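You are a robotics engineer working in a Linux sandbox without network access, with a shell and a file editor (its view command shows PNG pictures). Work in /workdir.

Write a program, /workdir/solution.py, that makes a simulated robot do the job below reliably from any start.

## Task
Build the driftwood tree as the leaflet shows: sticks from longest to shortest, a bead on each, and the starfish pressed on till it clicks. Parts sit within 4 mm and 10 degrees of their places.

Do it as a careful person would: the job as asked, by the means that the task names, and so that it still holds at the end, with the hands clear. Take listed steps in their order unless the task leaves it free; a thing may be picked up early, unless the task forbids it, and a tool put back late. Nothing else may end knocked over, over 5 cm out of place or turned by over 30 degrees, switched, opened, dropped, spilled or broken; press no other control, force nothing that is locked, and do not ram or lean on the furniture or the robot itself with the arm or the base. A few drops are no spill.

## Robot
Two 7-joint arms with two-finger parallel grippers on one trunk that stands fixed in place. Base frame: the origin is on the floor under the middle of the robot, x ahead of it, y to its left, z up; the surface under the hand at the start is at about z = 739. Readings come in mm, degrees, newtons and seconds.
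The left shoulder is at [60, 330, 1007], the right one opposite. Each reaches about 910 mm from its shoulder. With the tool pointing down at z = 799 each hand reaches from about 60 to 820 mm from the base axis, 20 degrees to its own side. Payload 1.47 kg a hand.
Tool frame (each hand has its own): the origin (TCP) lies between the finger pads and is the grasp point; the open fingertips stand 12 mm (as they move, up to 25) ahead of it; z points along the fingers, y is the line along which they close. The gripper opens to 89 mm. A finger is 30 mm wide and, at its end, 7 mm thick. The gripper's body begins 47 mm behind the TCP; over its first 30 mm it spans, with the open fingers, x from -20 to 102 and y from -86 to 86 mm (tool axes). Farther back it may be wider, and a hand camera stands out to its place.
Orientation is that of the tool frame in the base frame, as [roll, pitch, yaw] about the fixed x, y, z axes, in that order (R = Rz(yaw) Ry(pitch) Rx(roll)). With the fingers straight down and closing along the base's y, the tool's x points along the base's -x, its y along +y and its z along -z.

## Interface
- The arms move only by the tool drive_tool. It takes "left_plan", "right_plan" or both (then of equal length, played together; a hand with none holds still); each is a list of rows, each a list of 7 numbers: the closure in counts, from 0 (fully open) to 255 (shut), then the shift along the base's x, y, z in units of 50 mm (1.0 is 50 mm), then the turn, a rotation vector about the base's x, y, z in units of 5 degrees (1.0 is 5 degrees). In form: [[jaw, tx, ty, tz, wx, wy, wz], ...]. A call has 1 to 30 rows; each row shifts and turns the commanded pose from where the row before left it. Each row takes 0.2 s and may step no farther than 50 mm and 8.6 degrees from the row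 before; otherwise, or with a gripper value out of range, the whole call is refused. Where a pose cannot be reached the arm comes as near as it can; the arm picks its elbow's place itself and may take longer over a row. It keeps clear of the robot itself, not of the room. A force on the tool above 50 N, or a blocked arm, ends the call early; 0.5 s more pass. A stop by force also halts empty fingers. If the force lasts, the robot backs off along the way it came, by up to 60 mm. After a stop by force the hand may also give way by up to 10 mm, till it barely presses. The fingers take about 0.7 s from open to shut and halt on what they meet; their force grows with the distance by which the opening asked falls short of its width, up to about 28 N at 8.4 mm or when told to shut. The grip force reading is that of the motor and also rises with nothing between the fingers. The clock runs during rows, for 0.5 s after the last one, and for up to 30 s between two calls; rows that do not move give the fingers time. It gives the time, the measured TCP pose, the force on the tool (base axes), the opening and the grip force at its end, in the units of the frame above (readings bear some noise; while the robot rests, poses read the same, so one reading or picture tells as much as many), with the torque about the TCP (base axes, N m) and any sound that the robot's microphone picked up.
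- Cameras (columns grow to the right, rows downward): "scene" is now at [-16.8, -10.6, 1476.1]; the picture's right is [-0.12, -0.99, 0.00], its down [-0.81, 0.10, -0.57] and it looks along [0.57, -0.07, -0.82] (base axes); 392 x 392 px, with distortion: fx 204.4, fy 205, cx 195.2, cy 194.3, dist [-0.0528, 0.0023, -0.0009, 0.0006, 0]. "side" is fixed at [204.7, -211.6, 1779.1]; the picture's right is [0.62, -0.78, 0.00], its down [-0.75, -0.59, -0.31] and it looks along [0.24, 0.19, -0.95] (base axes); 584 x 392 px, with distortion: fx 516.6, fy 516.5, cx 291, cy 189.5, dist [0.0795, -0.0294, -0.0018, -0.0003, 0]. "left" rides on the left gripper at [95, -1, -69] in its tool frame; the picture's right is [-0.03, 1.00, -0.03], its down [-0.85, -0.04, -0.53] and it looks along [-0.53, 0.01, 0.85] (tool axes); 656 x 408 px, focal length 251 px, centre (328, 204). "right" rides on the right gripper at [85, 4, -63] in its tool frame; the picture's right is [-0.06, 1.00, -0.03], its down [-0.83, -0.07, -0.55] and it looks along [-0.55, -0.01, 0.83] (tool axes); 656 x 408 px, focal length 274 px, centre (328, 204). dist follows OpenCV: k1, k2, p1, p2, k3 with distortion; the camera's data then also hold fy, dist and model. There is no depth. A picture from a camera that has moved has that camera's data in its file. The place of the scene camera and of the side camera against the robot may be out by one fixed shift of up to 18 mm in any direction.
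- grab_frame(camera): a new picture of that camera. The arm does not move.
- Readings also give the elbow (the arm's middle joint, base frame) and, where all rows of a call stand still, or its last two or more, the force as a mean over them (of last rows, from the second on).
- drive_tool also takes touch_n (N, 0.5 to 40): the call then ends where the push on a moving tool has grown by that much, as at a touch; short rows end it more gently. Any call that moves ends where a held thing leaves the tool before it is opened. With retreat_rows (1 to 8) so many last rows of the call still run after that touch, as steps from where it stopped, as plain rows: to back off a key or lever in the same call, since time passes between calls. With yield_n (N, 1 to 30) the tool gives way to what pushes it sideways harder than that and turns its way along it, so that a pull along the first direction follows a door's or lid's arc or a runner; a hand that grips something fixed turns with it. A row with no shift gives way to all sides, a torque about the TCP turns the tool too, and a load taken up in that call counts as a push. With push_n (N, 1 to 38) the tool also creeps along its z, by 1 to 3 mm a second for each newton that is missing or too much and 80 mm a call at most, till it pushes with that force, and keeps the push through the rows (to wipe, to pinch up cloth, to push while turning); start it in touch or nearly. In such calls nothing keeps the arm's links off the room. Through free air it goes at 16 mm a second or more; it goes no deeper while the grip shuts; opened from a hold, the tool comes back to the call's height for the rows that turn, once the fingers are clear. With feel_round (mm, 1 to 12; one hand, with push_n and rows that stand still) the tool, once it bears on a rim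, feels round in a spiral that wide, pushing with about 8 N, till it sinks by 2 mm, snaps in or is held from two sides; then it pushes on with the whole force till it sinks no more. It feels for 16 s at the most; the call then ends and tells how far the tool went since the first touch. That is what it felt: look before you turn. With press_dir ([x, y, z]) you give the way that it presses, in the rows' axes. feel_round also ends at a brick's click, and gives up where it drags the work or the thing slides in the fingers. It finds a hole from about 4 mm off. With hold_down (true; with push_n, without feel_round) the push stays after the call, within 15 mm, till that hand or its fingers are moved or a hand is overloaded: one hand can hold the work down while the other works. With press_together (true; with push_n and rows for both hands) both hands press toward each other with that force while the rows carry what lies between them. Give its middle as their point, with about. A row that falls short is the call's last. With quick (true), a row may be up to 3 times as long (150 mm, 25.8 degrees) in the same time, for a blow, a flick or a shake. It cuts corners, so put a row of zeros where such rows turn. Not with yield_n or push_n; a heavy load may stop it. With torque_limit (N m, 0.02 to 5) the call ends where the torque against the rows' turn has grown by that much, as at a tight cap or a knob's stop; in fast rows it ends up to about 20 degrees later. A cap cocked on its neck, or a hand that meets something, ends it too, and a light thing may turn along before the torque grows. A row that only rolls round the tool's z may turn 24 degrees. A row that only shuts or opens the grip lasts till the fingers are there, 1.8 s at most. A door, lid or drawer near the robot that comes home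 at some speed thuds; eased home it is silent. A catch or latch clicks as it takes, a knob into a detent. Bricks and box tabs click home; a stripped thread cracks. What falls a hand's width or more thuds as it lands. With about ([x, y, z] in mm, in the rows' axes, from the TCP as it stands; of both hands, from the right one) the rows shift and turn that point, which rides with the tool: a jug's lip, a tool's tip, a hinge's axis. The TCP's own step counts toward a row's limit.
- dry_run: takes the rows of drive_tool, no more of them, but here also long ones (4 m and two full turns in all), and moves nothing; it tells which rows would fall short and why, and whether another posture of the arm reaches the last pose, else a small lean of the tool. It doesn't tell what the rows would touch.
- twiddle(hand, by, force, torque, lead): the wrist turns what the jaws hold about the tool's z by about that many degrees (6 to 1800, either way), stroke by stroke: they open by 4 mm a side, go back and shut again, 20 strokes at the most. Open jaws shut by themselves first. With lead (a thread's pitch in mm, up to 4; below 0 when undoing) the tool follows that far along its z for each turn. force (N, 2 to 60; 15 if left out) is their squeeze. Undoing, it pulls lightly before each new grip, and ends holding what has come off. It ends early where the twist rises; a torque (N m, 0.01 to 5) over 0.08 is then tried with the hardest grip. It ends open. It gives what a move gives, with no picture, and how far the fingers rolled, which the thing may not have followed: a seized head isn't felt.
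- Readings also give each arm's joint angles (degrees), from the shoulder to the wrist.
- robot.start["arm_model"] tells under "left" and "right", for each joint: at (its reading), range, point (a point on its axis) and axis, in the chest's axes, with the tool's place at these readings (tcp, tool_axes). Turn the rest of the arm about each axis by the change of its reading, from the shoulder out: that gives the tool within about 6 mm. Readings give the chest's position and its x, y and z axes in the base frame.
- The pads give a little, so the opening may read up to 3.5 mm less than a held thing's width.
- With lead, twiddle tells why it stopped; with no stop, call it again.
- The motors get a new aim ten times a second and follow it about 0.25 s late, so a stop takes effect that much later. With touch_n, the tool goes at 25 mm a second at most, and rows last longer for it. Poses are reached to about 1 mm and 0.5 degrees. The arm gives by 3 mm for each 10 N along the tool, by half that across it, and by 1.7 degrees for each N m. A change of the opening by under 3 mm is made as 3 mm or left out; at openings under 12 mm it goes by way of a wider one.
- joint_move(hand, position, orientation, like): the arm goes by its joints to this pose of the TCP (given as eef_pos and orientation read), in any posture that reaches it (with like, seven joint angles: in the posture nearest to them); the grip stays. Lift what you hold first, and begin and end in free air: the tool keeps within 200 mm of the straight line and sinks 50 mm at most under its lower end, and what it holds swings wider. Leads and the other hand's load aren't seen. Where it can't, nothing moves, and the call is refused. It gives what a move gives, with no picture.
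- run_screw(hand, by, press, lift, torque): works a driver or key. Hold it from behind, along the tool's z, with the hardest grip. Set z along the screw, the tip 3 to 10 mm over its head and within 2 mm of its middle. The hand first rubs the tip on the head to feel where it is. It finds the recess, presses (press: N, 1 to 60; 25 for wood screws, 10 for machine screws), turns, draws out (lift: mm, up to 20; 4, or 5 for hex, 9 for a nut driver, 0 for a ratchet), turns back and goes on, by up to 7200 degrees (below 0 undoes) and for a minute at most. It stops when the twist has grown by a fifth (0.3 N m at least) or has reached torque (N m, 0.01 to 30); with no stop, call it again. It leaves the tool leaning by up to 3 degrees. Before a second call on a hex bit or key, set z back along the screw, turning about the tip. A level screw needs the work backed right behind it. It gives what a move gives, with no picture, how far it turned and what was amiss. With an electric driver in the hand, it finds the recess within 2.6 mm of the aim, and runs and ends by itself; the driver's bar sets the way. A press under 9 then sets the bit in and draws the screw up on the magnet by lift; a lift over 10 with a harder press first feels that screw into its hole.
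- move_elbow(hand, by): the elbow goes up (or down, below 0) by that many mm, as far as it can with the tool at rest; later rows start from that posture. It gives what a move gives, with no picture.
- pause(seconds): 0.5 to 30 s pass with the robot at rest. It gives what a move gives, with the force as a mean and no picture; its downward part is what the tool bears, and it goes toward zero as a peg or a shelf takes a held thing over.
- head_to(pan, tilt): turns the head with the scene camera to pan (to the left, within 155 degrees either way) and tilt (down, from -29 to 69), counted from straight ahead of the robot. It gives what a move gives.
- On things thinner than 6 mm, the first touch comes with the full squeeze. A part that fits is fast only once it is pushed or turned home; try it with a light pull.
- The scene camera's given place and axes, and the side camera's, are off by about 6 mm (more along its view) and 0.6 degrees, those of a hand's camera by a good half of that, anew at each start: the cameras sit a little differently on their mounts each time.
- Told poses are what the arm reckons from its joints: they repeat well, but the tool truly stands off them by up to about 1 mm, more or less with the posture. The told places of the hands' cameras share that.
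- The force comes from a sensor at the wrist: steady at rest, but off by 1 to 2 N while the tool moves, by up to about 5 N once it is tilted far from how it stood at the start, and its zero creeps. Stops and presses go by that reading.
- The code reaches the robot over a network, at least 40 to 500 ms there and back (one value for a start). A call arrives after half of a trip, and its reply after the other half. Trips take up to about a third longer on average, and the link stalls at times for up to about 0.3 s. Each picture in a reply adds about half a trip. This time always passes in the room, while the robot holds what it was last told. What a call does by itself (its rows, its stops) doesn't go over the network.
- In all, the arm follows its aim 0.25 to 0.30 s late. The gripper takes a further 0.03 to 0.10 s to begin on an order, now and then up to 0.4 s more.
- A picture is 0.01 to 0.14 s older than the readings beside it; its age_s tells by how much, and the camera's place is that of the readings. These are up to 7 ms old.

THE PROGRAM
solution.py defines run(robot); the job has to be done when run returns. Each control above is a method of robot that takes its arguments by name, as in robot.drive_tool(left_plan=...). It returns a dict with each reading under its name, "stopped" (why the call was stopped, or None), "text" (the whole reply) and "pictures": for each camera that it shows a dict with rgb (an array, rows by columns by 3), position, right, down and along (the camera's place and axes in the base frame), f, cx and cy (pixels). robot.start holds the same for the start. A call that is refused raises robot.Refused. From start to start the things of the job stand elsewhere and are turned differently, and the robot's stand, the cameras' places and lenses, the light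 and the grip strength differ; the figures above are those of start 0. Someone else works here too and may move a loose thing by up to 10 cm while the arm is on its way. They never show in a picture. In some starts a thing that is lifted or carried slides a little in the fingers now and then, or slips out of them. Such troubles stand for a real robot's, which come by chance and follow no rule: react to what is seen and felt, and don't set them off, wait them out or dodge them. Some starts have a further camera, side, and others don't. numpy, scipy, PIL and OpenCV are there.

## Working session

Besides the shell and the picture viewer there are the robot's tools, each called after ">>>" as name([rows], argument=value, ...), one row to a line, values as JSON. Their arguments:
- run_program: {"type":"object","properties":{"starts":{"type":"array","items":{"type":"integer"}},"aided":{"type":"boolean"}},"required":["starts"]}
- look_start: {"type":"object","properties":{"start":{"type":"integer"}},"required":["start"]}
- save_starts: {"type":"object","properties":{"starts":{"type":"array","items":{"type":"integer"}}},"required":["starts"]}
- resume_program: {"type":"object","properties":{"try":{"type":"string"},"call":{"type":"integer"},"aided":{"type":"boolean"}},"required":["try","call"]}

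Start 0 reads:
time_s: 0.0
left_eef_pos: [383.4, 79.6, 1062.7]
left_orientation: [180.0, 0.0, 179.9]
left_contact_force: [0.0, 0.0, 0.0]
left_moment: [0.0, 0.0, 0.0]
left_gripper_width: 88.8
left_grip_force: 0.1
left_joint angles: [48.4, -13.9, -9.4, 115.5, -2.3, 78.2, -140.2]
left_elbow: [53.1, 351.0, 1304.1]
right_eef_pos: [387.2, -352.5, 1073.6]
right_orientation: [-180.0, 0.0, -180.0]
right_contact_force: [0.0, 0.0, 0.0]
right_moment: [0.0, 0.0, 0.0]
right_gripper_width: 88.8
right_grip_force: 0.0
right_joint angles: [72.0, -54.3, -45.7, 123.7, -36.0, 98.5, -145.0]
right_elbow: [29.1, -548.1, 1208.0]
chest position: [0.0, 0.1, 1006.8]
chest axes: [[1.0, -0.0003, 0.0], [0.0003, 1.0, 0.0], [0.0, 0.0, 1.0]]
head pan, tilt: [-7.1, 54.9]
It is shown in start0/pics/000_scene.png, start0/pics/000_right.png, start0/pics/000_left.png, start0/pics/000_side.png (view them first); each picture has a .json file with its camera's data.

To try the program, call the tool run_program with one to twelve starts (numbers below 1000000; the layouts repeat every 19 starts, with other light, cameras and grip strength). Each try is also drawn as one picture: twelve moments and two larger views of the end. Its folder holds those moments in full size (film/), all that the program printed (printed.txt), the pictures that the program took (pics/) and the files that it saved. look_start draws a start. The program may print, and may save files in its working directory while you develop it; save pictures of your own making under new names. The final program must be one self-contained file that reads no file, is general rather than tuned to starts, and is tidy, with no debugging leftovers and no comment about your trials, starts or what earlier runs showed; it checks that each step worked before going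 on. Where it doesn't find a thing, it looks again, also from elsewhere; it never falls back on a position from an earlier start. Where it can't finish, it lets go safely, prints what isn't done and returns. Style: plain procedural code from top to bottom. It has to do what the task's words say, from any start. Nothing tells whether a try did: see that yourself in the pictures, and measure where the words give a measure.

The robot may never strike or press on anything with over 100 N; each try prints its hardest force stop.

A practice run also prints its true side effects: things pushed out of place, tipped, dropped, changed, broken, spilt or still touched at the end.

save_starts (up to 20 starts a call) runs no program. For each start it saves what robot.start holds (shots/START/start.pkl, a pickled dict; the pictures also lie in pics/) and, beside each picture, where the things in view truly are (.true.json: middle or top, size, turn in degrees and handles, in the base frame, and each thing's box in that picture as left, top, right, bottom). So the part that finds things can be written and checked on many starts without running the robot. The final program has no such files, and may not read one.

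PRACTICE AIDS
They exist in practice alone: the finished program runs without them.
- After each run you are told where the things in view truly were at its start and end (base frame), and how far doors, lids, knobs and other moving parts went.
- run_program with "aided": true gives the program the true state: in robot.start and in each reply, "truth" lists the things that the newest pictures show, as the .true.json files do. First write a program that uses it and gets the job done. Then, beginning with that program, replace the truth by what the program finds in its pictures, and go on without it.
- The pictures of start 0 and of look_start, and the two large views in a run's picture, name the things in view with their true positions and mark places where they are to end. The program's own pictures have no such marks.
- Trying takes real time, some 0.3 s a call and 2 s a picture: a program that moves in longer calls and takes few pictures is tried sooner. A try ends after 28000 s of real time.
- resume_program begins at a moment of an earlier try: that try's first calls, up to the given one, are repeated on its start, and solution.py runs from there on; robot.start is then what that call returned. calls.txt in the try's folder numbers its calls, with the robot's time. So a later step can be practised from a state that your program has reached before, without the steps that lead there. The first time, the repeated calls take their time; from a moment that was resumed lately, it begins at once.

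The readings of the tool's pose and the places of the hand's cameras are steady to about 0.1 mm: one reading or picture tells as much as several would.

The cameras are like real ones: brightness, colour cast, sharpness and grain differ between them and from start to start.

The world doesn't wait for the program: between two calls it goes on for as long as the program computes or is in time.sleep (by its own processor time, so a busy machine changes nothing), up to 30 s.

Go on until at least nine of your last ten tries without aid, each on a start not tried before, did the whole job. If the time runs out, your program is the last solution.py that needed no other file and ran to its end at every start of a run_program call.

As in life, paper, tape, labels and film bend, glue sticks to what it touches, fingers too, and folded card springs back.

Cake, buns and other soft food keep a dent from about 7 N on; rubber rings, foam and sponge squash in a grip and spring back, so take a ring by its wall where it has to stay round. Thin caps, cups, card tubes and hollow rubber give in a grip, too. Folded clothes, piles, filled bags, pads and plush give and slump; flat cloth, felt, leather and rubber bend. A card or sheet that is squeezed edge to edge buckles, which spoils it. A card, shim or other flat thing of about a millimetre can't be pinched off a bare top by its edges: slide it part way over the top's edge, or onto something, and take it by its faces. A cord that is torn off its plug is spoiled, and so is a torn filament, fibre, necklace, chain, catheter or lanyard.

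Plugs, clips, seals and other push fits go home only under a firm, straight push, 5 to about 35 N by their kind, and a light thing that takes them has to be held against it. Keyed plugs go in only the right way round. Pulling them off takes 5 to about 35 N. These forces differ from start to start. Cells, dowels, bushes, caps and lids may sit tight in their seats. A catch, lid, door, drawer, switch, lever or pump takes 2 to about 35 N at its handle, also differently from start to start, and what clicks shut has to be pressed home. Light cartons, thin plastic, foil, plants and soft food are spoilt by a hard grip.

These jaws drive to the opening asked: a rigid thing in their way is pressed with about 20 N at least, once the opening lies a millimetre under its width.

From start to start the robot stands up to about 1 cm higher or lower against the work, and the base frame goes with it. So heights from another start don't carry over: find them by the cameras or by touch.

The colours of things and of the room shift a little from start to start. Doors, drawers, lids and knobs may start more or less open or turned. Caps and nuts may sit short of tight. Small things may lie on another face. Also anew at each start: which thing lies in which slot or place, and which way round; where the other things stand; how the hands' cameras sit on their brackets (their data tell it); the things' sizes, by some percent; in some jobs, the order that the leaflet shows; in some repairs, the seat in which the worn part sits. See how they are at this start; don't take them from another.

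```bash
cd /workdir; ls -laR . | head -60; for f in start0/pics/*.json; do echo $f; cat $f; echo; done; nproc; free -g; python3 -V
```

```text
.:
total 16
drwxr-xr-x  4 agent agent 4096 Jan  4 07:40 .
drwxr-xr-x 22 root  root  4096 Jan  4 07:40 ..
drwxr-xr-x  2 agent agent 4096 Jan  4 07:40 pics
drwxr-xr-x  3 agent agent 4096 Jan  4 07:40 start0

./pics:
total 8
drwxr-xr-x 2 agent agent 4096 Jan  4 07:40 .
drwxr-xr-x 4 agent agent 4096 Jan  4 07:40 ..

./start0:
total 12
drwxr-xr-x 3 agent agent 4096 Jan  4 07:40 .
drwxr-xr-x 4 agent agent 4096 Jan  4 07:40 ..
drwxr-xr-x 2 agent agent 4096 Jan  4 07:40 pics

./start0/pics:
total 1324
drwxr-xr-x 2 agent agent   4096 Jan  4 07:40 .
drwxr-xr-x 3 agent agent   4096 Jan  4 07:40 ..
-rw-r--r-- 1 agent agent    195 Jan  1  1970 000_left.json
-rw-r--r-- 1 agent agent 354966 Jan  1  1970 000_left.png
-rw-r--r-- 1 agent agent    197 Jan  1  1970 000_right.json
-rw-r--r-- 1 agent agent 375320 Jan  1  1970 000_right.png
-rw-r--r-- 1 agent agent    273 Jan  1  1970 000_scene.json
-rw-r--r-- 1 agent agent 230720 Jan  1  1970 000_scene.png
-rw-r--r-- 1 agent agent    276 Jan  1  1970 000_side.json
-rw-r--r-- 1 agent agent 361806 Jan  1  1970 000_side.png
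start0/pics/000_left.json
{"position": [287.5, 78.2, 1130.1], "right": [0.0328, 0.9991, 0.0278], "down": [0.8477, -0.0425, 0.5288], "along": [0.5295, 0.0061, -0.8483], "f": 251.0, "cx": 328.0, "cy": 204.0, "age_s": 0.026}
start0/pics/000_right.json
{"position": [300.6, -349.8, 1137.4], "right": [0.0644, 0.9974, 0.0311], "down": [0.8321, -0.0708, 0.5501], "along": [0.5509, -0.0095, -0.8345], "f": 274.4, "cx": 328.0, "cy": 204.0, "age_s": 0.03}
start0/pics/000_scene.json
{"position": [-16.8, -10.6, 1476.1], "right": [-0.1239, -0.9923, 0.0], "down": [-0.8123, 0.1014, -0.5744], "along": [0.57, -0.0712, -0.8186], "f": 204.4, "cx": 195.2, "cy": 194.3, "fy": 205.0, "dist": [-0.0528, 0.0023, -0.0009, 0.0006, 0], "model": "radial", "age_s": 0.02}
start0/pics/000_side.json
{"position": [204.7, -211.6, 1779.1], "right": [0.6199, -0.7847, 0.0], "down": [-0.7462, -0.5895, -0.3093], "along": [0.2427, 0.1917, -0.951], "f": 516.6, "cx": 291.0, "cy": 189.5, "fy": 516.5, "dist": [0.0795, -0.0294, -0.0018, -0.0003, 0], "model": "radial", "age_s": 0.023}
2
               total        used        free      shared  buff/cache   available
Mem:               3           0           3           0           0           3
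Swap:              0           0           0
Python 3.13.15
```

View /workdir/start0/pics/000_scene.png

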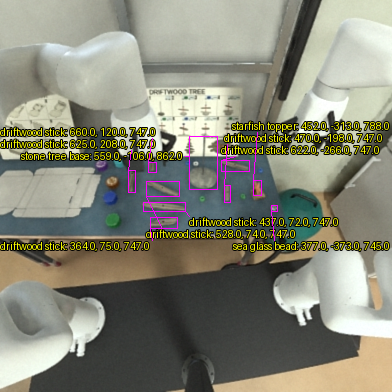

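View /workdir/start0/pics/000_right.png

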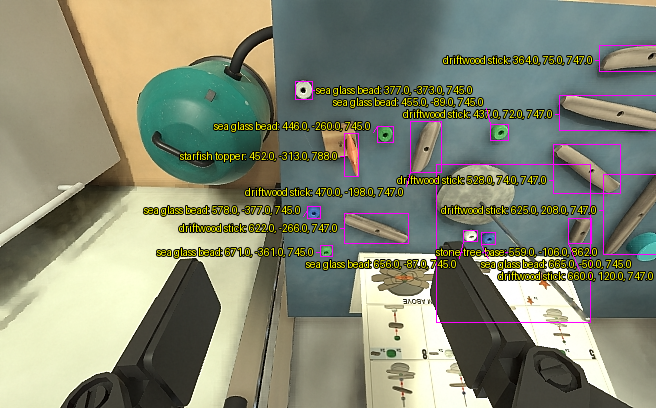

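View /workdir/start0/pics/000_left.png

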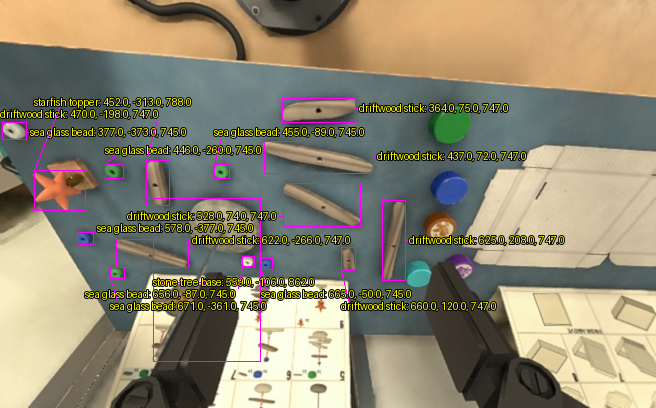

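View /workdir/start0/pics/000_side.png

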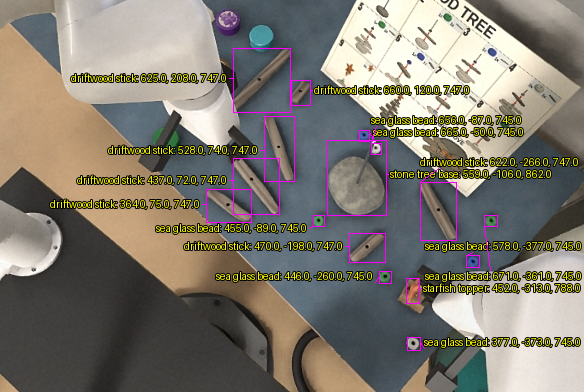

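>>> save_starts(starts=[0,1,2,3,4,5,6,7,8])

```text
shots/0: start.pkl, pics/000_scene.true.json, pics/000_right.true.json, pics/000_left.true.json, pics/000_side.true.json
shots/1: start.pkl, pics/000_scene.true.json, pics/000_right.true.json, pics/000_left.true.json, pics/000_side.true.json
shots/2: start.pkl, pics/000_scene.true.json, pics/000_right.true.json, pics/000_left.true.json, pics/000_side.true.json
shots/3: start.pkl, pics/000_scene.true.json, pics/000_right.true.json, pics/000_left.true.json, pics/000_side.true.json
shots/4: start.pkl, pics/000_scene.true.json, pics/000_right.true.json, pics/000_left.true.json, pics/000_side.true.json
shots/5: start.pkl, pics/000_scene.true.json, pics/000_right.true.json, pics/000_left.true.json, pics/000_side.true.json
shots/6: start.pkl, pics/000_scene.true.json, pics/000_right.true.json, pics/000_left.true.json, pics/000_side.true.json
shots/7: start.pkl, pics/000_scene.true.json, pics/000_right.true.json, pics/000_left.true.json, pics/000_side.true.json
shots/8: start.pkl, pics/000_scene.true.json, pics/000_right.true.json, pics/000_left.true.json, pics/000_side.true.json
```

>>> look_start(start=1)

```text
time_s: 0.0
left_eef_pos: [439.4, 145.9, 1041.7]
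left_orientation: [-179.9, 0.0, -180.0]
left_contact_force: [0.0, 0.0, 0.0]
left_moment: [0.0, 0.0, 0.0]
left_gripper_width: 88.8
left_grip_force: 0.1
left_joint angles: [48.3, -12.0, -20.3, 116.5, -4.2, 74.7, -150.5]
left_elbow: [65.0, 352.1, 1304.0]
right_eef_pos: [357.9, -159.5, 1092.0]
right_orientation: [-180.0, 0.0, 180.0]
right_contact_force: [0.0, 0.0, 0.0]
right_moment: [0.0, 0.0, 0.0]
right_gripper_width: 88.8
right_grip_force: 0.2
right_joint angles: [61.3, -29.0, -23.4, 121.0, -11.1, 86.0, -138.7]
right_elbow: [30.0, -428.1, 1287.1]
chest position: [0.1, -0.1, 1007.0]
chest axes: [[1.0, 0.0, 0.0], [0.0, 1.0, 0.0], [0.0, 0.0, 1.0]]
head pan, tilt: [6.9, 55.3]
pictures: runs/002_start1/pics/000_scene.png, runs/002_start1/pics/000_right.png, runs/002_start1/pics/000_left.png, runs/002_start1/pics/000_side.png
```

```bash
cd /workdir; cat shots/0/pics/000_side.true.json | head -c 7000; echo; ls shots/0 shots/0/pics; python3 -c "
import pickle
d=pickle.load(open('shots/0/start.pkl','rb'))
for k,v in d.items():
    if k=='pictures':
        for c,p in v.items(): print(c,{a:(b.shape if a=='rgb' else b) for a,b in p.items()})
    else: print(k,repr(v))
"; pip list 2>/dev/null
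```

```text
{"time_s": 0.0, "things": [{"name": "stone tree base", "centre": [559.0, -106.0, 862.0], "size": [126.0, 108.0, 247.0], "yaw": -113.0, "tilt": 0, "foot_top_z": [739.0, 986.0], "box": [327, 140, 386, 215]}, {"name": "driftwood stick", "centre": [625.0, 208.0, 747.0], "size": [200.0, 27.0, 16.0], "yaw": -4.0, "tilt": 0, "foot_top_z": [739.0, 755.0], "box": [233, 48, 290, 112]}, {"name": "sea glass bead", "centre": [446.0, -260.0, 745.0], "size": [21.0, 21.0, 11.0], "yaw": -138.0, "tilt": 0, "foot_top_z": [739.0, 750.0], "box": [379, 271, 391, 283]}, {"name": "driftwood stick", "centre": [437.0, 72.0, 747.0], "size": [176.0, 25.0, 16.0], "yaw": -103.0, "tilt": 0, "foot_top_z": [739.0, 755.0], "box": [233, 158, 279, 214]}, {"name": "sea glass bead", "centre": [578.0, -377.0, 745.0], "size": [21.0, 21.0, 11.0], "yaw": -44.0, "tilt": 0, "foot_top_z": [739.0, 750.0], "box": [466, 255, 479, 267]}, {"name": "driftwood stick", "centre": [528.0, 74.0, 747.0], "size": [152.0, 25.0, 16.0], "yaw": -124.0, "tilt": 0, "foot_top_z": [739.0, 755.0], "box": [264, 116, 294, 181]}, {"name": "sea glass bead", "centre": [377.0, -373.0, 745.0], "size": [21.0, 21.0, 11.0], "yaw": -166.0, "tilt": 0, "foot_top_z": [739.0, 750.0], "box": [407, 337, 420, 350]}, {"name": "driftwood stick", "centre": [622.0, -266.0, 747.0], "size": [129.0, 24.0, 16.0], "yaw": -116.0, "tilt": 0, "foot_top_z": [739.0, 755.0], "box": [420, 182, 456, 240]}, {"name": "sea glass bead", "centre": [455.0, -89.0, 745.0], "size": [21.0, 21.0, 11.0], "yaw": 159.0, "tilt": 0, "foot_top_z": [739.0, 750.0], "box": [313, 215, 324, 226]}, {"name": "driftwood stick", "centre": [364.0, 75.0, 747.0], "size": [105.0, 27.0, 16.0], "yaw": -90.0, "tilt": 0, "foot_top_z": [739.0, 755.0], "box": [206, 189, 251, 222]}, {"name": "sea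 glass bead", "centre": [665.0, -50.0, 745.0], "size": [21.0, 21.0, 11.0], "yaw": -161.0, "tilt": 0, "foot_top_z": [739.0, 750.0], "box": [359, 130, 369, 141]}, {"name": "driftwood stick", "centre": [470.0, -198.0, 747.0], "size": [81.0, 25.0, 16.0], "yaw": 171.0, "tilt": 0, "foot_top_z": [739.0, 755.0], "box": [349, 233, 385, 262]}, {"name": "sea glass bead", "centre": [656.0, -87.0, 745.0], "size": [21.0, 21.0, 11.0], "yaw": 90.0, "tilt": 0, "foot_top_z": [739.0, 750.0], "box": [371, 143, 381, 154]}, {"name": "driftwood stick", "centre": [660.0, 120.0, 747.0], "size": [57.0, 27.0, 16.0], "yaw": 4.0, "tilt": 0, "foot_top_z": [739.0, 755.0], "box": [291, 80, 310, 105]}, {"name": "sea glass bead", "centre": [671.0, -361.0, 745.0], "size": [21.0, 21.0, 11.0], "yaw": 53.0, "tilt": 0, "foot_top_z": [739.0, 750.0], "box": [484, 215, 497, 226]}, {"name": "starfish topper", "centre": [452.0, -313.0, 788.0], "size": [61.0, 15.0, 71.0], "yaw": 10.0, "tilt": 0, "foot_top_z": [752.0, 824.0], "box": [406, 278, 419, 303]}]}
shots/0:
pics
start.pkl

shots/0/pics:
000_left.json
000_left.png
000_left.true.json
000_right.json
000_right.png
000_right.true.json
000_scene.json
000_scene.png
000_scene.true.json
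000_side.json
000_side.png
000_side.true.json
stopped None
text 'time_s: 0.0\nleft_eef_pos: [383.4, 79.6, 1062.7]\nleft_orientation: [180.0, 0.0, 179.9]\nleft_contact_force: [0.0, 0.0, 0.0]\nleft_moment: [0.0, 0.0, 0.0]\nleft_gripper_width: 88.8\nleft_grip_force: 0.1\nleft_joint angles: [48.4, -13.9, -9.4, 115.5, -2.3, 78.2, -140.2]\nleft_elbow: [53.1, 351.0, 1304.1]\nright_eef_pos: [387.2, -352.5, 1073.6]\nright_orientation: [-180.0, 0.0, -180.0]\nright_contact_force: [0.0, 0.0, 0.0]\nright_moment: [0.0, 0.0, 0.0]\nright_gripper_width: 88.8\nright_grip_force: 0.0\nright_joint angles: [72.0, -54.3, -45.7, 123.7, -36.0, 98.5, -145.0]\nright_elbow: [29.1, -548.1, 1208.0]\nchest position: [0.0, 0.1, 1006.8]\nchest axes: [[1.0, -0.0003, 0.0], [0.0003, 1.0, 0.0], [0.0, 0.0, 1.0]]\nhead pan, tilt: [-7.1, 54.9]'
time_s 0.0
left_eef_pos [383.4, 79.6, 1062.7]
left_orientation [180.0, 0.0, 179.9]
left_contact_force [0.0, 0.0, 0.0]
left_moment [0.0, 0.0, 0.0]
left_gripper_width 88.8
left_grip_force 0.1
left_joint angles [48.4, -13.9, -9.4, 115.5, -2.3, 78.2, -140.2]
left_elbow [53.1, 351.0, 1304.1]
right_eef_pos [387.2, -352.5, 1073.6]
right_orientation [-180.0, 0.0, -180.0]
right_contact_force [0.0, 0.0, 0.0]
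right_moment [0.0, 0.0, 0.0]
right_gripper_width 88.8
right_grip_force 0.0
right_joint angles [72.0, -54.3, -45.7, 123.7, -36.0, 98.5, -145.0]
right_elbow [29.1, -548.1, 1208.0]
chest position [0.0, 0.1, 1006.8]
chest axes [[1.0, -0.0003, 0.0], [0.0003, 1.0, 0.0], [0.0, 0.0, 1.0]]
head pan, tilt [-7.1, 54.9]
scene {'position': array([ -16.8,  -10.6, 1476.1]), 'right': array([-0.1239, -0.9923,  0.    ]), 'down': array([-0.8123,  0.1014, -0.5744]), 'along': array([ 0.57  , -0.0712, -0.8186]), 'f': 204.4, 'cx': 195.2, 'cy': 194.3, 'fy': 205.0, 'dist': array([-0.0528,  0.0023, -0.0009,  0.0006,  0.    ]), 'model': 'radial', 'age_s': 0.02, 'rgb': (392, 392, 3)}
right {'position': array([ 300.6, -349.8, 1137.4]), 'right': array([0.0644, 0.9974, 0.0311]), 'down': array([ 0.8321, -0.0708,  0.5501]), 'along': array([ 0.5509, -0.0095, -0.8345]), 'f': 274.4, 'cx': 328.0, 'cy': 204.0, 'age_s': 0.03, 'rgb': (408, 656, 3)}
left {'position': array([ 287.5,   78.2, 1130.1]), 'right': array([0.0328, 0.9991, 0.0278]), 'down': array([ 0.8477, -0.0425,  0.5288]), 'along': array([ 0.5295,  0.0061, -0.8483]), 'f': 251.0, 'cx': 328.0, 'cy': 204.0, 'age_s': 0.026, 'rgb': (408, 656, 3)}
side {'position': array([ 204.7, -211.6, 1779.1]), 'right': array([ 0.6199, -0.7847,  0.    ]), 'down': array([-0.7462, -0.5895, -0.3093]), 'along': array([ 0.2427,  0.1917, -0.951 ]), 'f': 516.6, 'cx': 291.0, 'cy': 189.5, 'fy': 516.5, 'dist': array([ 0.0795, -0.0294, -0.0018, -0.0003,  0.    ]), 'model': 'radial', 'age_s': 0.023, 'rgb': (392, 584, 3)}
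arm_model {'left': {'at': [48.41, -13.86, -9.36, 115.53, -2.28, 78.16, -140.25], 'range': [[-175.0, 175.0], [-116.0, 118.0], [-175.0, 175.0], [-3.0, 181.0], [-175.0, 175.0], [-95.0, 178.0], [-175.0, 175.0]], 'point': [[60.0, 330.0, 0.0], [60.0, 330.0, 0.0], [13.4, 382.5, 284.5], [53.2, 350.6, 296.9], [324.9, 128.2, 302.4], [324.9, 128.2, 302.4], [383.3, 79.6, 205.4]], 'axis': [[0.0, 0.0, -1.0], [0.7479, 0.6638, 0.0], [0.1591, -0.1792, -0.9709], [0.6332, 0.773, -0.039], [-0.7521, 0.6263, 0.2051], [0.64, 0.7684, 0.0], [-0.0001, 0.0001, 1.0]], 'slides': [False, False, False, False, False, False, False], 'tcp': [383.4, 79.6, 55.6], 'tool_axes': [[-1.0, 0.0006, -0.0001], [0.0006, 1.0, -0.0001], [0.0001, -0.0001, -1.0]]}, 'right': {'at': [72.05, -54.29, -45.73, 123.68, -35.99, 98.53, -144.97], 'range': [[-175.0, 175.0], [-116.0, 118.0], [-175.0, 175.0], [-3.0, 181.0], [-175.0, 175.0], [-95.0, 178.0], [-175.0, 175.0]], 'point': [[60.0, -330.0, 0.0], [60.0, -330.0, 0.0], [-13.3, -556.3, 171.0], [29.0, -547.6, 200.8], [325.0, -395.9, 313.5], [325.0, -395.9, 313.5], [387.3, -352.3, 216.5]], 'axis': [[0.0, 0.0, 1.0], [-0.9513, 0.3083, 0.0], [-0.2503, -0.7724, 0.5837], [-0.5352, 0.6128, 0.5814], [0.8102, 0.5672, 0.148], [-0.5736, 0.8192, 0.0002], [-0.0003, 0.0, -1.0]], 'slides': [False, False, False, False, False, False, False], 'tcp': [387.2, -352.3, 66.7], 'tool_axes': [[-1.0, 0.0005, 0.0003], [0.0005, 1.0, 0.0], [-0.0003, 0.0, -1.0]]}}
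```

View /workdir/runs/002_start1/pics/000_side.png

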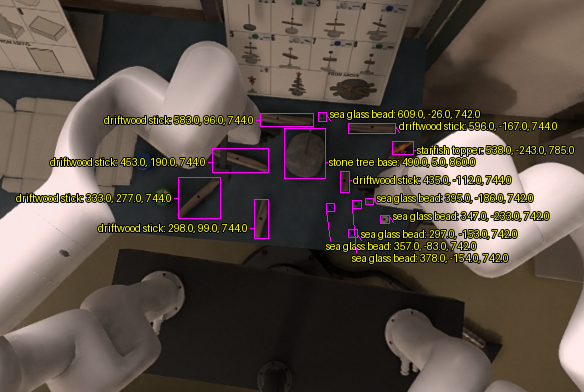

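```bash
cd /workdir; mkdir -p dev view; cat > dev/sheet.py <<'E'
import pickle,sys,numpy as np,cv2
cam=sys.argv[1]; ids=[int(x) for x in sys.argv[3:]]
ims=[]
for i in ids:
    d=pickle.load(open(f'shots/{i}/start.pkl','rb'))
    if cam not in d['pictures']: continue
    im=d['pictures'][cam]['rgb'][:,:,::-1].copy()
    cv2.putText(im,str(i),(5,20),0,0.7,(0,255,255),2)
    ims.append(im)
H=max(i.shape[0] for i in ims);W=max(i.shape[1] for i in ims)
ims=[cv2.copyMakeBorder(i,0,H-i.shape[0],0,W-i.shape[1],0) for i in ims]
while len(ims)%3: ims.append(ims[0]*0)
cv2.imwrite(sys.argv[2],np.vstack([np.hstack(ims[k:k+3]) for k in range(0,len(ims),3)]))
E
python3 dev/sheet.py side view/side.png 0 1 2 3 4 5 6 7 8; python3 dev/sheet.py left view/left.png 0 1 2 3 4 5 6 7 8;python3 dev/sheet.py scene view/scene.png 0 1 2 3 4 5 6 7 8
cat > dev/tr.py <<'E'
import json,glob,sys,pickle
for i in sys.argv[1:]:
    T={}
    for f in glob.glob(f'shots/{i}/pics/*.true.json'):
        for t in json.load(open(f))['things']:
            T[(t['name'],tuple(t['centre']))]=t
    d=pickle.load(open(f'shots/{i}/start.pkl','rb'))
    print('start',i,d['left_eef_pos'],d['right_eef_pos'],{c:(p['rgb'].shape,p['f'],p.get('dist')) for c,p in d['pictures'].items() if c in('left','right')})
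    for k in sorted(T,key=lambda k:(k[0],-T[k]['size'][0])):
        t=T[k];print('  ',t['name'],t['centre'],t['size'],t['yaw'],t['tilt'],t['foot_top_z'],{a:b for a,b in t.items() if a not in('name','centre','size','yaw','tilt','foot_top_z','box')})
E
python3 dev/tr.py 0 1 2 3 4 5
```

```text
start 0 [383.4, 79.6, 1062.7] [387.2, -352.5, 1073.6] {'right': ((408, 656, 3), 274.4, None), 'left': ((408, 656, 3), 251.0, None)}
   driftwood stick [625.0, 208.0, 747.0] [200.0, 27.0, 16.0] -4.0 0 [739.0, 755.0] {}
   driftwood stick [437.0, 72.0, 747.0] [176.0, 25.0, 16.0] -103.0 0 [739.0, 755.0] {}
   driftwood stick [528.0, 74.0, 747.0] [152.0, 25.0, 16.0] -124.0 0 [739.0, 755.0] {}
   driftwood stick [622.0, -266.0, 747.0] [129.0, 24.0, 16.0] -116.0 0 [739.0, 755.0] {}
   driftwood stick [364.0, 75.0, 747.0] [105.0, 27.0, 16.0] -90.0 0 [739.0, 755.0] {}
   driftwood stick [470.0, -198.0, 747.0] [81.0, 25.0, 16.0] 171.0 0 [739.0, 755.0] {}
   driftwood stick [660.0, 120.0, 747.0] [57.0, 27.0, 16.0] 4.0 0 [739.0, 755.0] {}
   sea glass bead [446.0, -260.0, 745.0] [21.0, 21.0, 11.0] -138.0 0 [739.0, 750.0] {}
   sea glass bead [578.0, -377.0, 745.0] [21.0, 21.0, 11.0] -44.0 0 [739.0, 750.0] {}
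   sea glass bead [377.0, -373.0, 745.0] [21.0, 21.0, 11.0] -166.0 0 [739.0, 750.0] {}
   sea glass bead [455.0, -89.0, 745.0] [21.0, 21.0, 11.0] 159.0 0 [739.0, 750.0] {}
   sea glass bead [665.0, -50.0, 745.0] [21.0, 21.0, 11.0] -161.0 0 [739.0, 750.0] {}
   sea glass bead [656.0, -87.0, 745.0] [21.0, 21.0, 11.0] 90.0 0 [739.0, 750.0] {}
   sea glass bead [671.0, -361.0, 745.0] [21.0, 21.0, 11.0] 53.0 0 [739.0, 750.0] {}
   starfish topper [452.0, -313.0, 788.0] [61.0, 15.0, 71.0] 10.0 0 [752.0, 824.0] {}
   stone tree base [559.0, -106.0, 862.0] [126.0, 108.0, 247.0] -113.0 0 [739.0, 986.0] {}
start 1 [439.4, 145.9, 1041.7] [357.9, -159.5, 1092.0] {'right': ((408, 656, 3), 249.0, None), 'left': ((408, 656, 3), 247.5, None)}
   driftwood stick [583.0, 96.0, 744.0] [201.0, 27.0, 16.0] 91.0 0 [736.0, 752.0] {}
   driftwood stick [453.0, 190.0, 744.0] [177.0, 25.0, 16.0] -99.0 0 [736.0, 752.0] {}
   driftwood stick [333.0, 277.0, 744.0] [153.0, 25.0, 16.0] 141.0 0 [736.0, 752.0] {}
   driftwood stick [596.0, -167.0, 744.0] [129.0, 24.0, 16.0] -83.0 0 [736.0, 752.0] {}
   driftwood stick [298.0, 99.0, 744.0] [105.0, 28.0, 16.0] 172.0 0 [736.0, 752.0] {}
   driftwood stick [545.0, 264.0, 744.0] [81.0, 25.0, 16.0] -173.0 0 [736.0, 752.0] {}
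   driftwood stick [435.0, -112.0, 744.0] [57.0, 27.0, 16.0] 5.0 0 [736.0, 752.0] {}
   sea glass bead [395.0, -186.0, 742.0] [21.0, 21.0, 11.0] -64.0 0 [736.0, 748.0] {}
   sea glass bead [347.0, -233.0, 742.0] [21.0, 21.0, 11.0] 112.0 0 [736.0, 748.0] {}
   sea glass bead [357.0, -83.0, 742.0] [21.0, 21.0, 11.0] -158.0 0 [736.0, 748.0] {}
   sea glass bead [609.0, -26.0, 742.0] [21.0, 21.0, 11.0] 66.0 0 [736.0, 748.0] {}
   sea glass bead [447.0, -206.0, 742.0] [21.0, 21.0, 11.0] -95.0 0 [736.0, 748.0] {}
   sea glass bead [297.0, -153.0, 742.0] [21.0, 21.0, 11.0] -25.0 0 [736.0, 748.0] {}
   sea glass bead [378.0, -154.0, 742.0] [21.0, 21.0, 11.0] 66.0 0 [736.0, 748.0] {}
   starfish topper [538.0, -243.0, 785.0] [61.0, 15.0, 72.0] -56.0 0 [750.0, 821.0] {}
   stone tree base [490.0, 5.0, 860.0] [126.0, 109.0, 248.0] 171.0 0 [736.0, 984.0] {}
start 2 [453.8, 280.3, 1021.8] [442.6, -138.1, 1005.7] {'right': ((408, 656, 3), 244.9, None), 'left': ((408, 656, 3), 242.1, None)}
   driftwood stick [332.0, 225.0, 749.0] [203.0, 27.0, 16.0] -96.0 0 [740.0, 757.0] {}
   driftwood stick [499.0, 246.0, 749.0] [179.0, 25.0, 16.0] -86.0 0 [740.0, 757.0] {}
   driftwood stick [666.0, -139.0, 749.0] [154.0, 25.0, 16.0] -88.0 0 [740.0, 757.0] {}
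   driftwood stick [595.0, -142.0, 749.0] [130.0, 24.0, 16.0] 89.0 0 [740.0, 757.0] {}
   driftwood stick [631.0, 268.0, 748.0] [106.0, 28.0, 16.0] 103.0 0 [740.0, 757.0] {}
   driftwood stick [446.0, 186.0, 749.0] [82.0, 25.0, 16.0] -61.0 0 [740.0, 757.0] {}
   driftwood stick [587.0, 237.0, 749.0] [58.0, 27.0, 16.0] -80.0 0 [740.0, 757.0] {}
   sea glass bead [504.0, -191.0, 746.0] [21.0, 21.0, 12.0] 91.0 0 [740.0, 752.0] {}
   sea glass bead [372.0, -76.0, 746.0] [21.0, 21.0, 12.0] 83.0 0 [740.0, 752.0] {}
   sea glass bead [315.0, 95.0, 746.0] [21.0, 21.0, 12.0] 178.0 0 [740.0, 752.0] {}
   sea glass bead [444.0, -12.0, 746.0] [21.0, 21.0, 12.0] 29.0 0 [740.0, 752.0] {}
   sea glass bead [437.0, 83.0, 746.0] [21.0, 21.0, 12.0] -79.0 0 [740.0, 752.0] {}
   sea glass bead [405.0, -148.0, 746.0] [21.0, 21.0, 12.0] -122.0 0 [740.0, 752.0] {}
   sea glass bead [389.0, -265.0, 746.0] [21.0, 21.0, 12.0] 50.0 0 [740.0, 752.0] {}
   starfish topper [535.0, -91.0, 790.0] [62.0, 15.0, 72.0] 58.0 0 [754.0, 826.0] {}
   stone tree base [541.0, 76.0, 865.0] [127.0, 110.0, 250.0] -90.0 0 [740.0, 990.0] {}
start 3 [408.0, 216.9, 1038.3] [430.6, -167.8, 1022.5] {'right': ((408, 656, 3), 270.6, None), 'left': ((408, 656, 3), 304.1, None)}
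   driftwood stick [448.0, 260.0, 751.0] [201.0, 27.0, 16.0] -67.0 0 [743.0, 759.0] {}
   driftwood stick [298.0, 220.0, 751.0] [177.0, 25.0, 16.0] -76.0 0 [743.0, 759.0] {}
   driftwood stick [581.0, -144.0, 751.0] [154.0, 25.0, 16.0] 107.0 0 [743.0, 759.0] {}
   driftwood stick [566.0, 283.0, 751.0] [130.0, 24.0, 16.0] 107.0 0 [743.0, 759.0] {}
   driftwood stick [372.0, 181.0, 751.0] [106.0, 28.0, 16.0] -84.0 0 [743.0, 759.0] {}
   driftwood stick [502.0, -81.0, 751.0] [82.0, 25.0, 16.0] 93.0 0 [743.0, 759.0] {}
   driftwood stick [517.0, 293.0, 751.0] [58.0, 27.0, 16.0] -86.0 0 [743.0, 759.0] {}
   sea glass bead [365.0, -135.0, 749.0] [21.0, 21.0, 12.0] 126.0 0 [743.0, 755.0] {}
   sea glass bead [343.0, 12.0, 749.0] [21.0, 21.0, 12.0] -63.0 0 [743.0, 755.0] {}
   sea glass bead [317.0, -105.0, 749.0] [21.0, 21.0, 12.0] -34.0 0 [743.0, 755.0] {}
   sea glass bead [245.0, 107.0, 749.0] [21.0, 21.0, 12.0] -61.0 0 [743.0, 755.0] {}
   sea glass bead [431.0, -167.0, 749.0] [21.0, 21.0, 12.0] -44.0 0 [743.0, 755.0] {}
   sea glass bead [333.0, 57.0, 749.0] [21.0, 21.0, 12.0] 14.0 0 [743.0, 755.0] {}
   sea glass bead [368.0, -54.0, 749.0] [21.0, 21.0, 12.0] -95.0 0 [743.0, 755.0] {}
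   starfish topper [519.0, -195.0, 792.0] [62.0, 15.0, 72.0] -157.0 0 [756.0, 828.0] {}
   stone tree base [485.0, 62.0, 867.0] [127.0, 109.0, 249.0] -79.0 0 [743.0, 992.0] {}
start 4 [430.8, 169.1, 1063.2] [423.1, -186.1, 1085.5] {'right': ((408, 656, 3), 247.0, None), 'left': ((408, 656, 3), 303.3, None)}
   driftwood stick [287.0, 235.0, 755.0] [196.0, 26.0, 16.0] -96.0 0 [747.0, 763.0] {}
   driftwood stick [555.0, 175.0, 755.0] [172.0, 24.0, 16.0] 78.0 0 [747.0, 763.0] {}
   driftwood stick [459.0, 167.0, 755.0] [149.0, 25.0, 16.0] -74.0 0 [747.0, 763.0] {}
   driftwood stick [575.0, 335.0, 755.0] [126.0, 24.0, 16.0] -170.0 0 [747.0, 763.0] {}
   driftwood stick [561.0, -166.0, 755.0] [102.0, 27.0, 16.0] -72.0 0 [747.0, 763.0] {}
   driftwood stick [318.0, 68.0, 755.0] [79.0, 24.0, 16.0] 90.0 0 [747.0, 763.0] {}
   driftwood stick [438.0, -174.0, 755.0] [56.0, 26.0, 16.0] 87.0 0 [747.0, 763.0] {}
   sea glass bead [396.0, -120.0, 752.0] [20.0, 20.0, 11.0] 130.0 0 [747.0, 758.0] {}
   sea glass bead [263.0, -73.0, 752.0] [20.0, 20.0, 11.0] 177.0 0 [747.0, 758.0] {}
   sea glass bead [361.0, 137.0, 752.0] [20.0, 20.0, 11.0] 66.0 0 [747.0, 758.0] {}
   sea glass bead [388.0, 177.0, 752.0] [20.0, 20.0, 11.0] 116.0 0 [747.0, 758.0] {}
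   sea glass bead [313.0, -150.0, 752.0] [20.0, 20.0, 11.0] -77.0 0 [747.0, 758.0] {}
   sea glass bead [264.0, -252.0, 752.0] [20.0, 20.0, 11.0] -8.0 0 [747.0, 758.0] {}
   sea glass bead [361.0, -181.0, 752.0] [20.0, 20.0, 11.0] -93.0 0 [747.0, 758.0] {}
   starfish topper [502.0, -228.0, 795.0] [60.0, 15.0, 70.0] 18.0 0 [760.0, 830.0] {}
   stone tree base [428.0, -10.0, 868.0] [123.0, 106.0, 241.0] -16.0 0 [747.0, 988.0] {}
start 5 [440.8, 240.0, 1026.5] [369.9, -127.3, 1077.9] {'right': ((408, 656, 3), 287.9, None), 'left': ((408, 656, 3), 258.0, None)}
   driftwood stick [501.0, 245.0, 757.0] [226.0, 31.0, 18.0] -70.0 0 [748.0, 766.0] {}
   driftwood stick [347.0, 219.0, 757.0] [199.0, 28.0, 18.0] -96.0 0 [748.0, 766.0] {}
   driftwood stick [434.0, 205.0, 757.0] [172.0, 28.0, 18.0] 85.0 0 [748.0, 766.0] {}
   driftwood stick [660.0, -69.0, 757.0] [145.0, 27.0, 18.0] -89.0 0 [748.0, 766.0] {}
   driftwood stick [640.0, 347.0, 757.0] [118.0, 31.0, 18.0] 8.0 0 [748.0, 766.0] {}
   driftwood stick [437.0, -18.0, 757.0] [91.0, 28.0, 18.0] -75.0 0 [748.0, 766.0] {}
   driftwood stick [628.0, 76.0, 757.0] [64.0, 30.0, 18.0] 110.0 0 [748.0, 766.0] {}
   sea glass bead [382.0, -182.0, 754.0] [23.0, 23.0, 13.0] -87.0 0 [748.0, 760.0] {}
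   sea glass bead [328.0, -220.0, 754.0] [23.0, 23.0, 13.0] 121.0 0 [748.0, 760.0] {}
   sea glass bead [378.0, 100.0, 754.0] [23.0, 23.0, 13.0] -154.0 0 [748.0, 760.0] {}
   sea glass bead [496.0, -92.0, 754.0] [23.0, 23.0, 13.0] 178.0 0 [748.0, 760.0] {}
   sea glass bead [330.0, -62.0, 754.0] [23.0, 23.0, 13.0] 76.0 0 [748.0, 760.0] {}
   sea glass bead [473.0, -181.0, 754.0] [23.0, 23.0, 13.0] -47.0 0 [748.0, 760.0] {}
   sea glass bead [389.0, -109.0, 754.0] [23.0, 23.0, 13.0] 142.0 0 [748.0, 760.0] {}
   starfish topper [556.0, -182.0, 803.0] [69.0, 17.0, 81.0] -164.0 0 [763.0, 843.0] {}
   stone tree base [545.0, 29.0, 887.0] [142.0, 122.0, 279.0] -78.0 0 [748.0, 1026.0] {}
```

View /workdir/view/side.png

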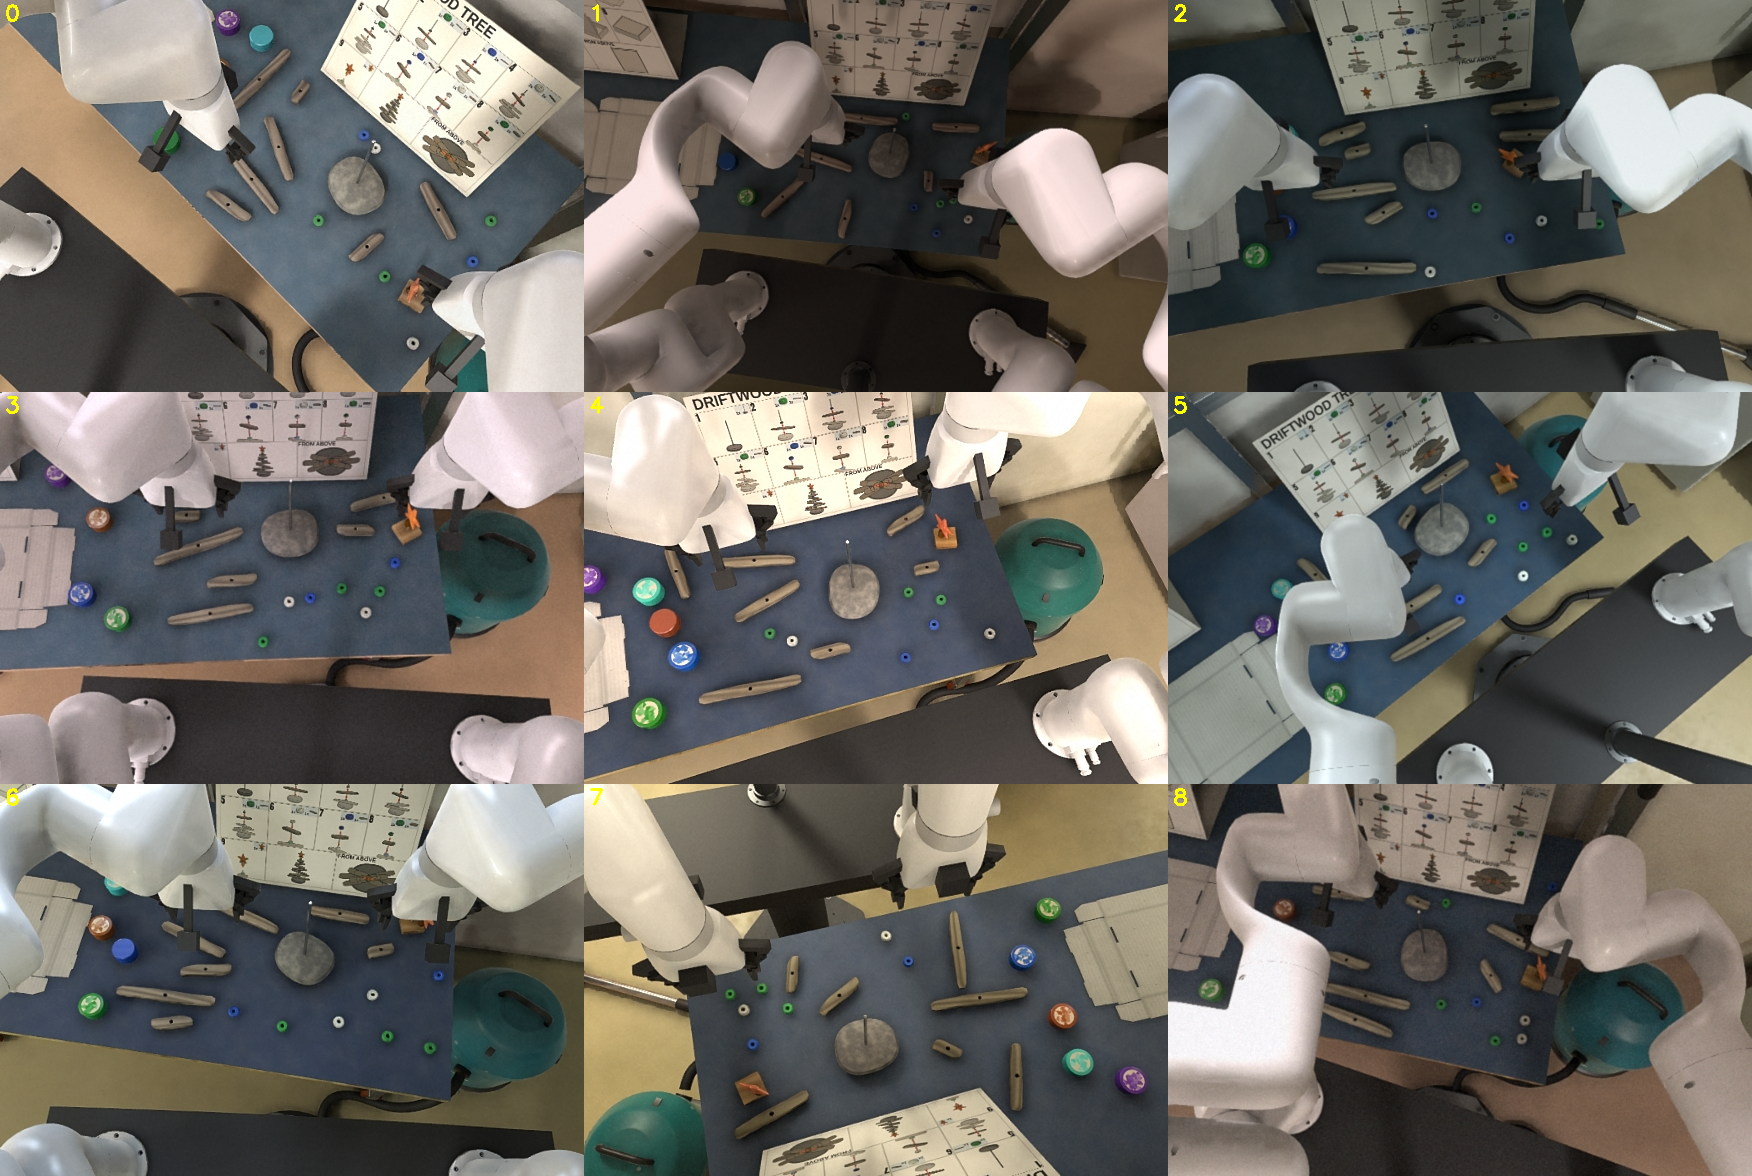

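View /workdir/view/left.png

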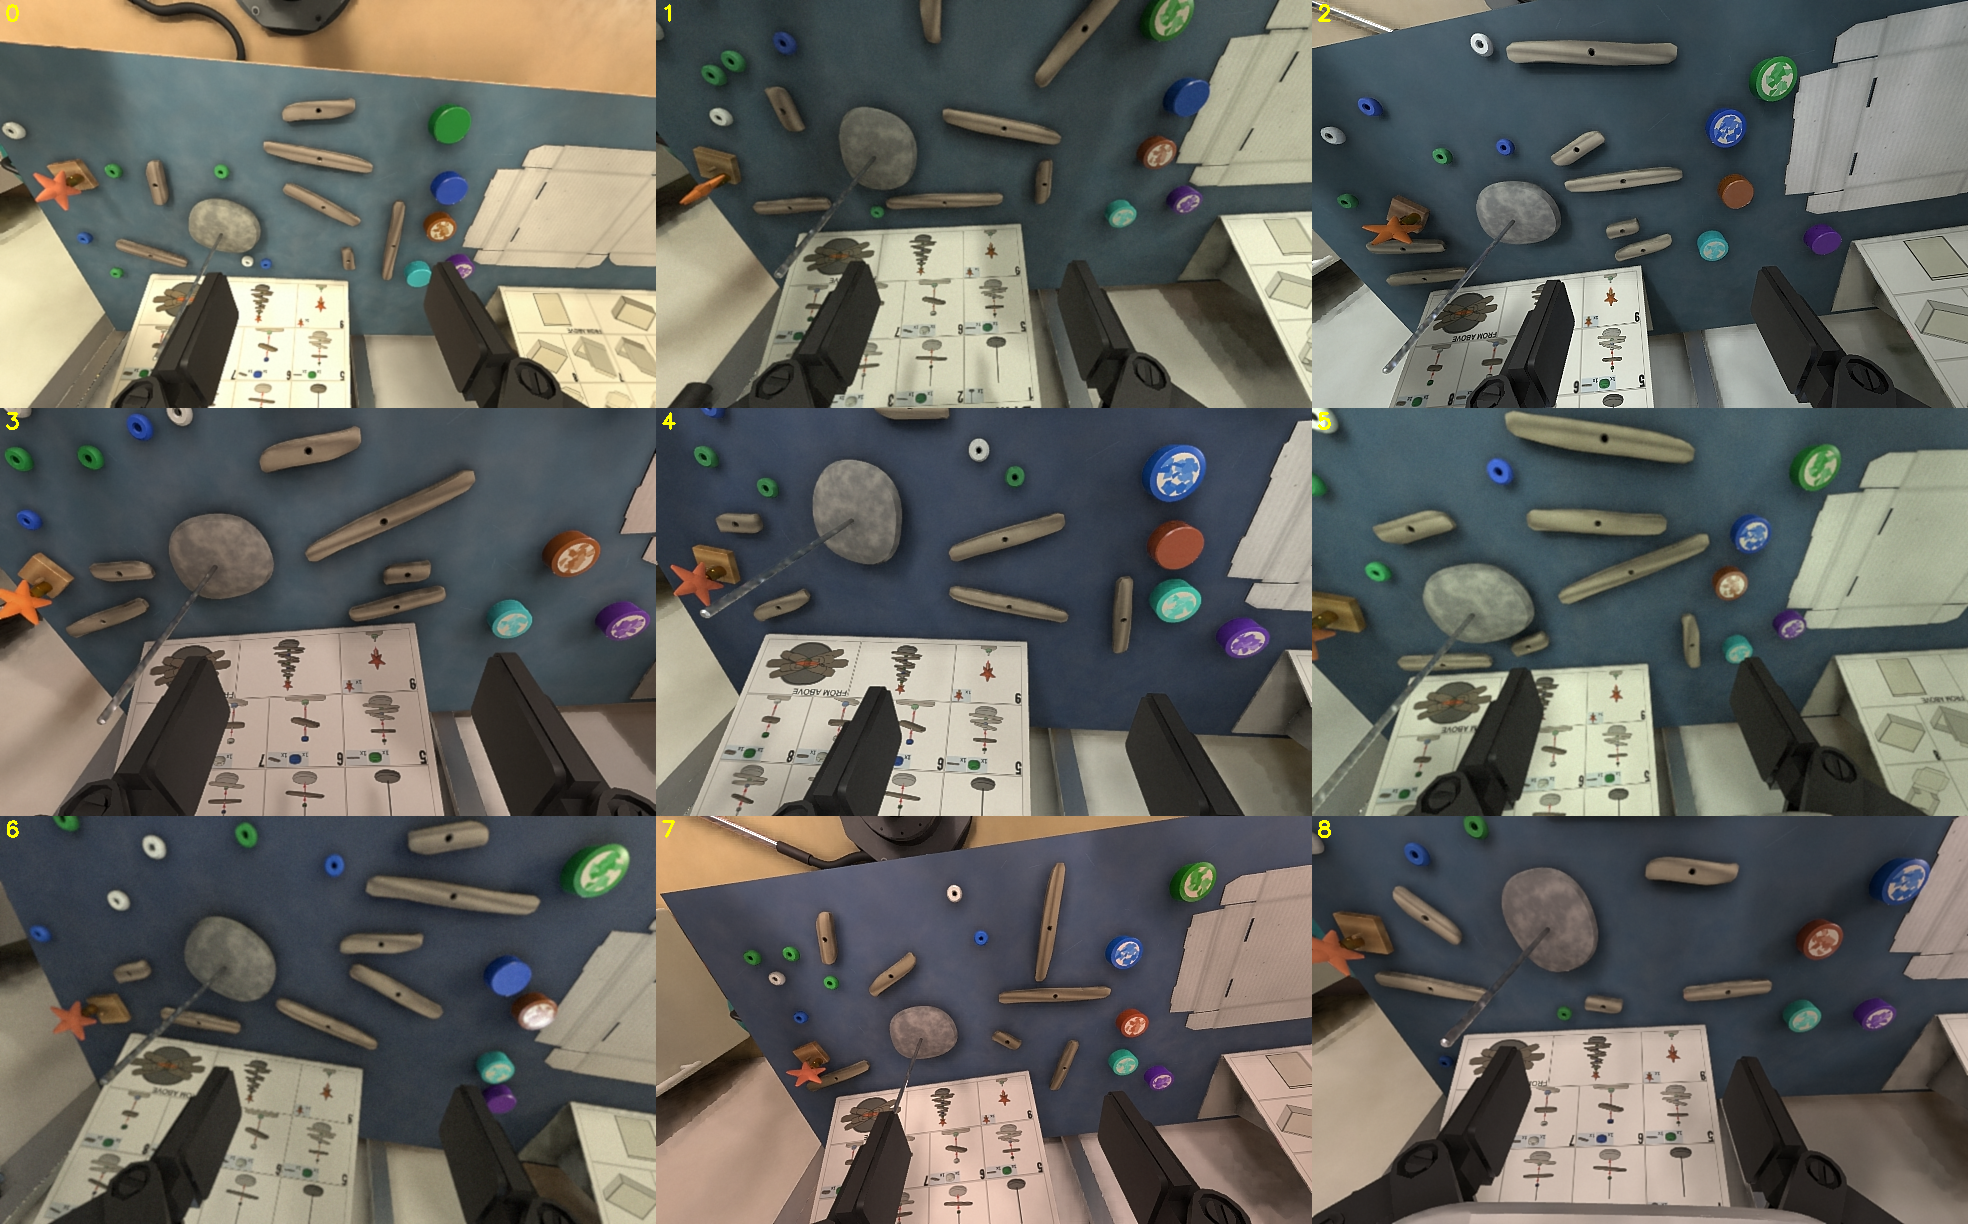

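```bash
cd /workdir; python3 -c "
import pickle,cv2
d=pickle.load(open('shots/0/start.pkl','rb'))
for c in ('scene','side'):
    cv2.imwrite(f'view/{c}0.png',cv2.resize(d['pictures'][c]['rgb'][:,:,::-1],None,fx=3,fy=3,interpolation=cv2.INTER_CUBIC))
"
```

```text
(no output)
```

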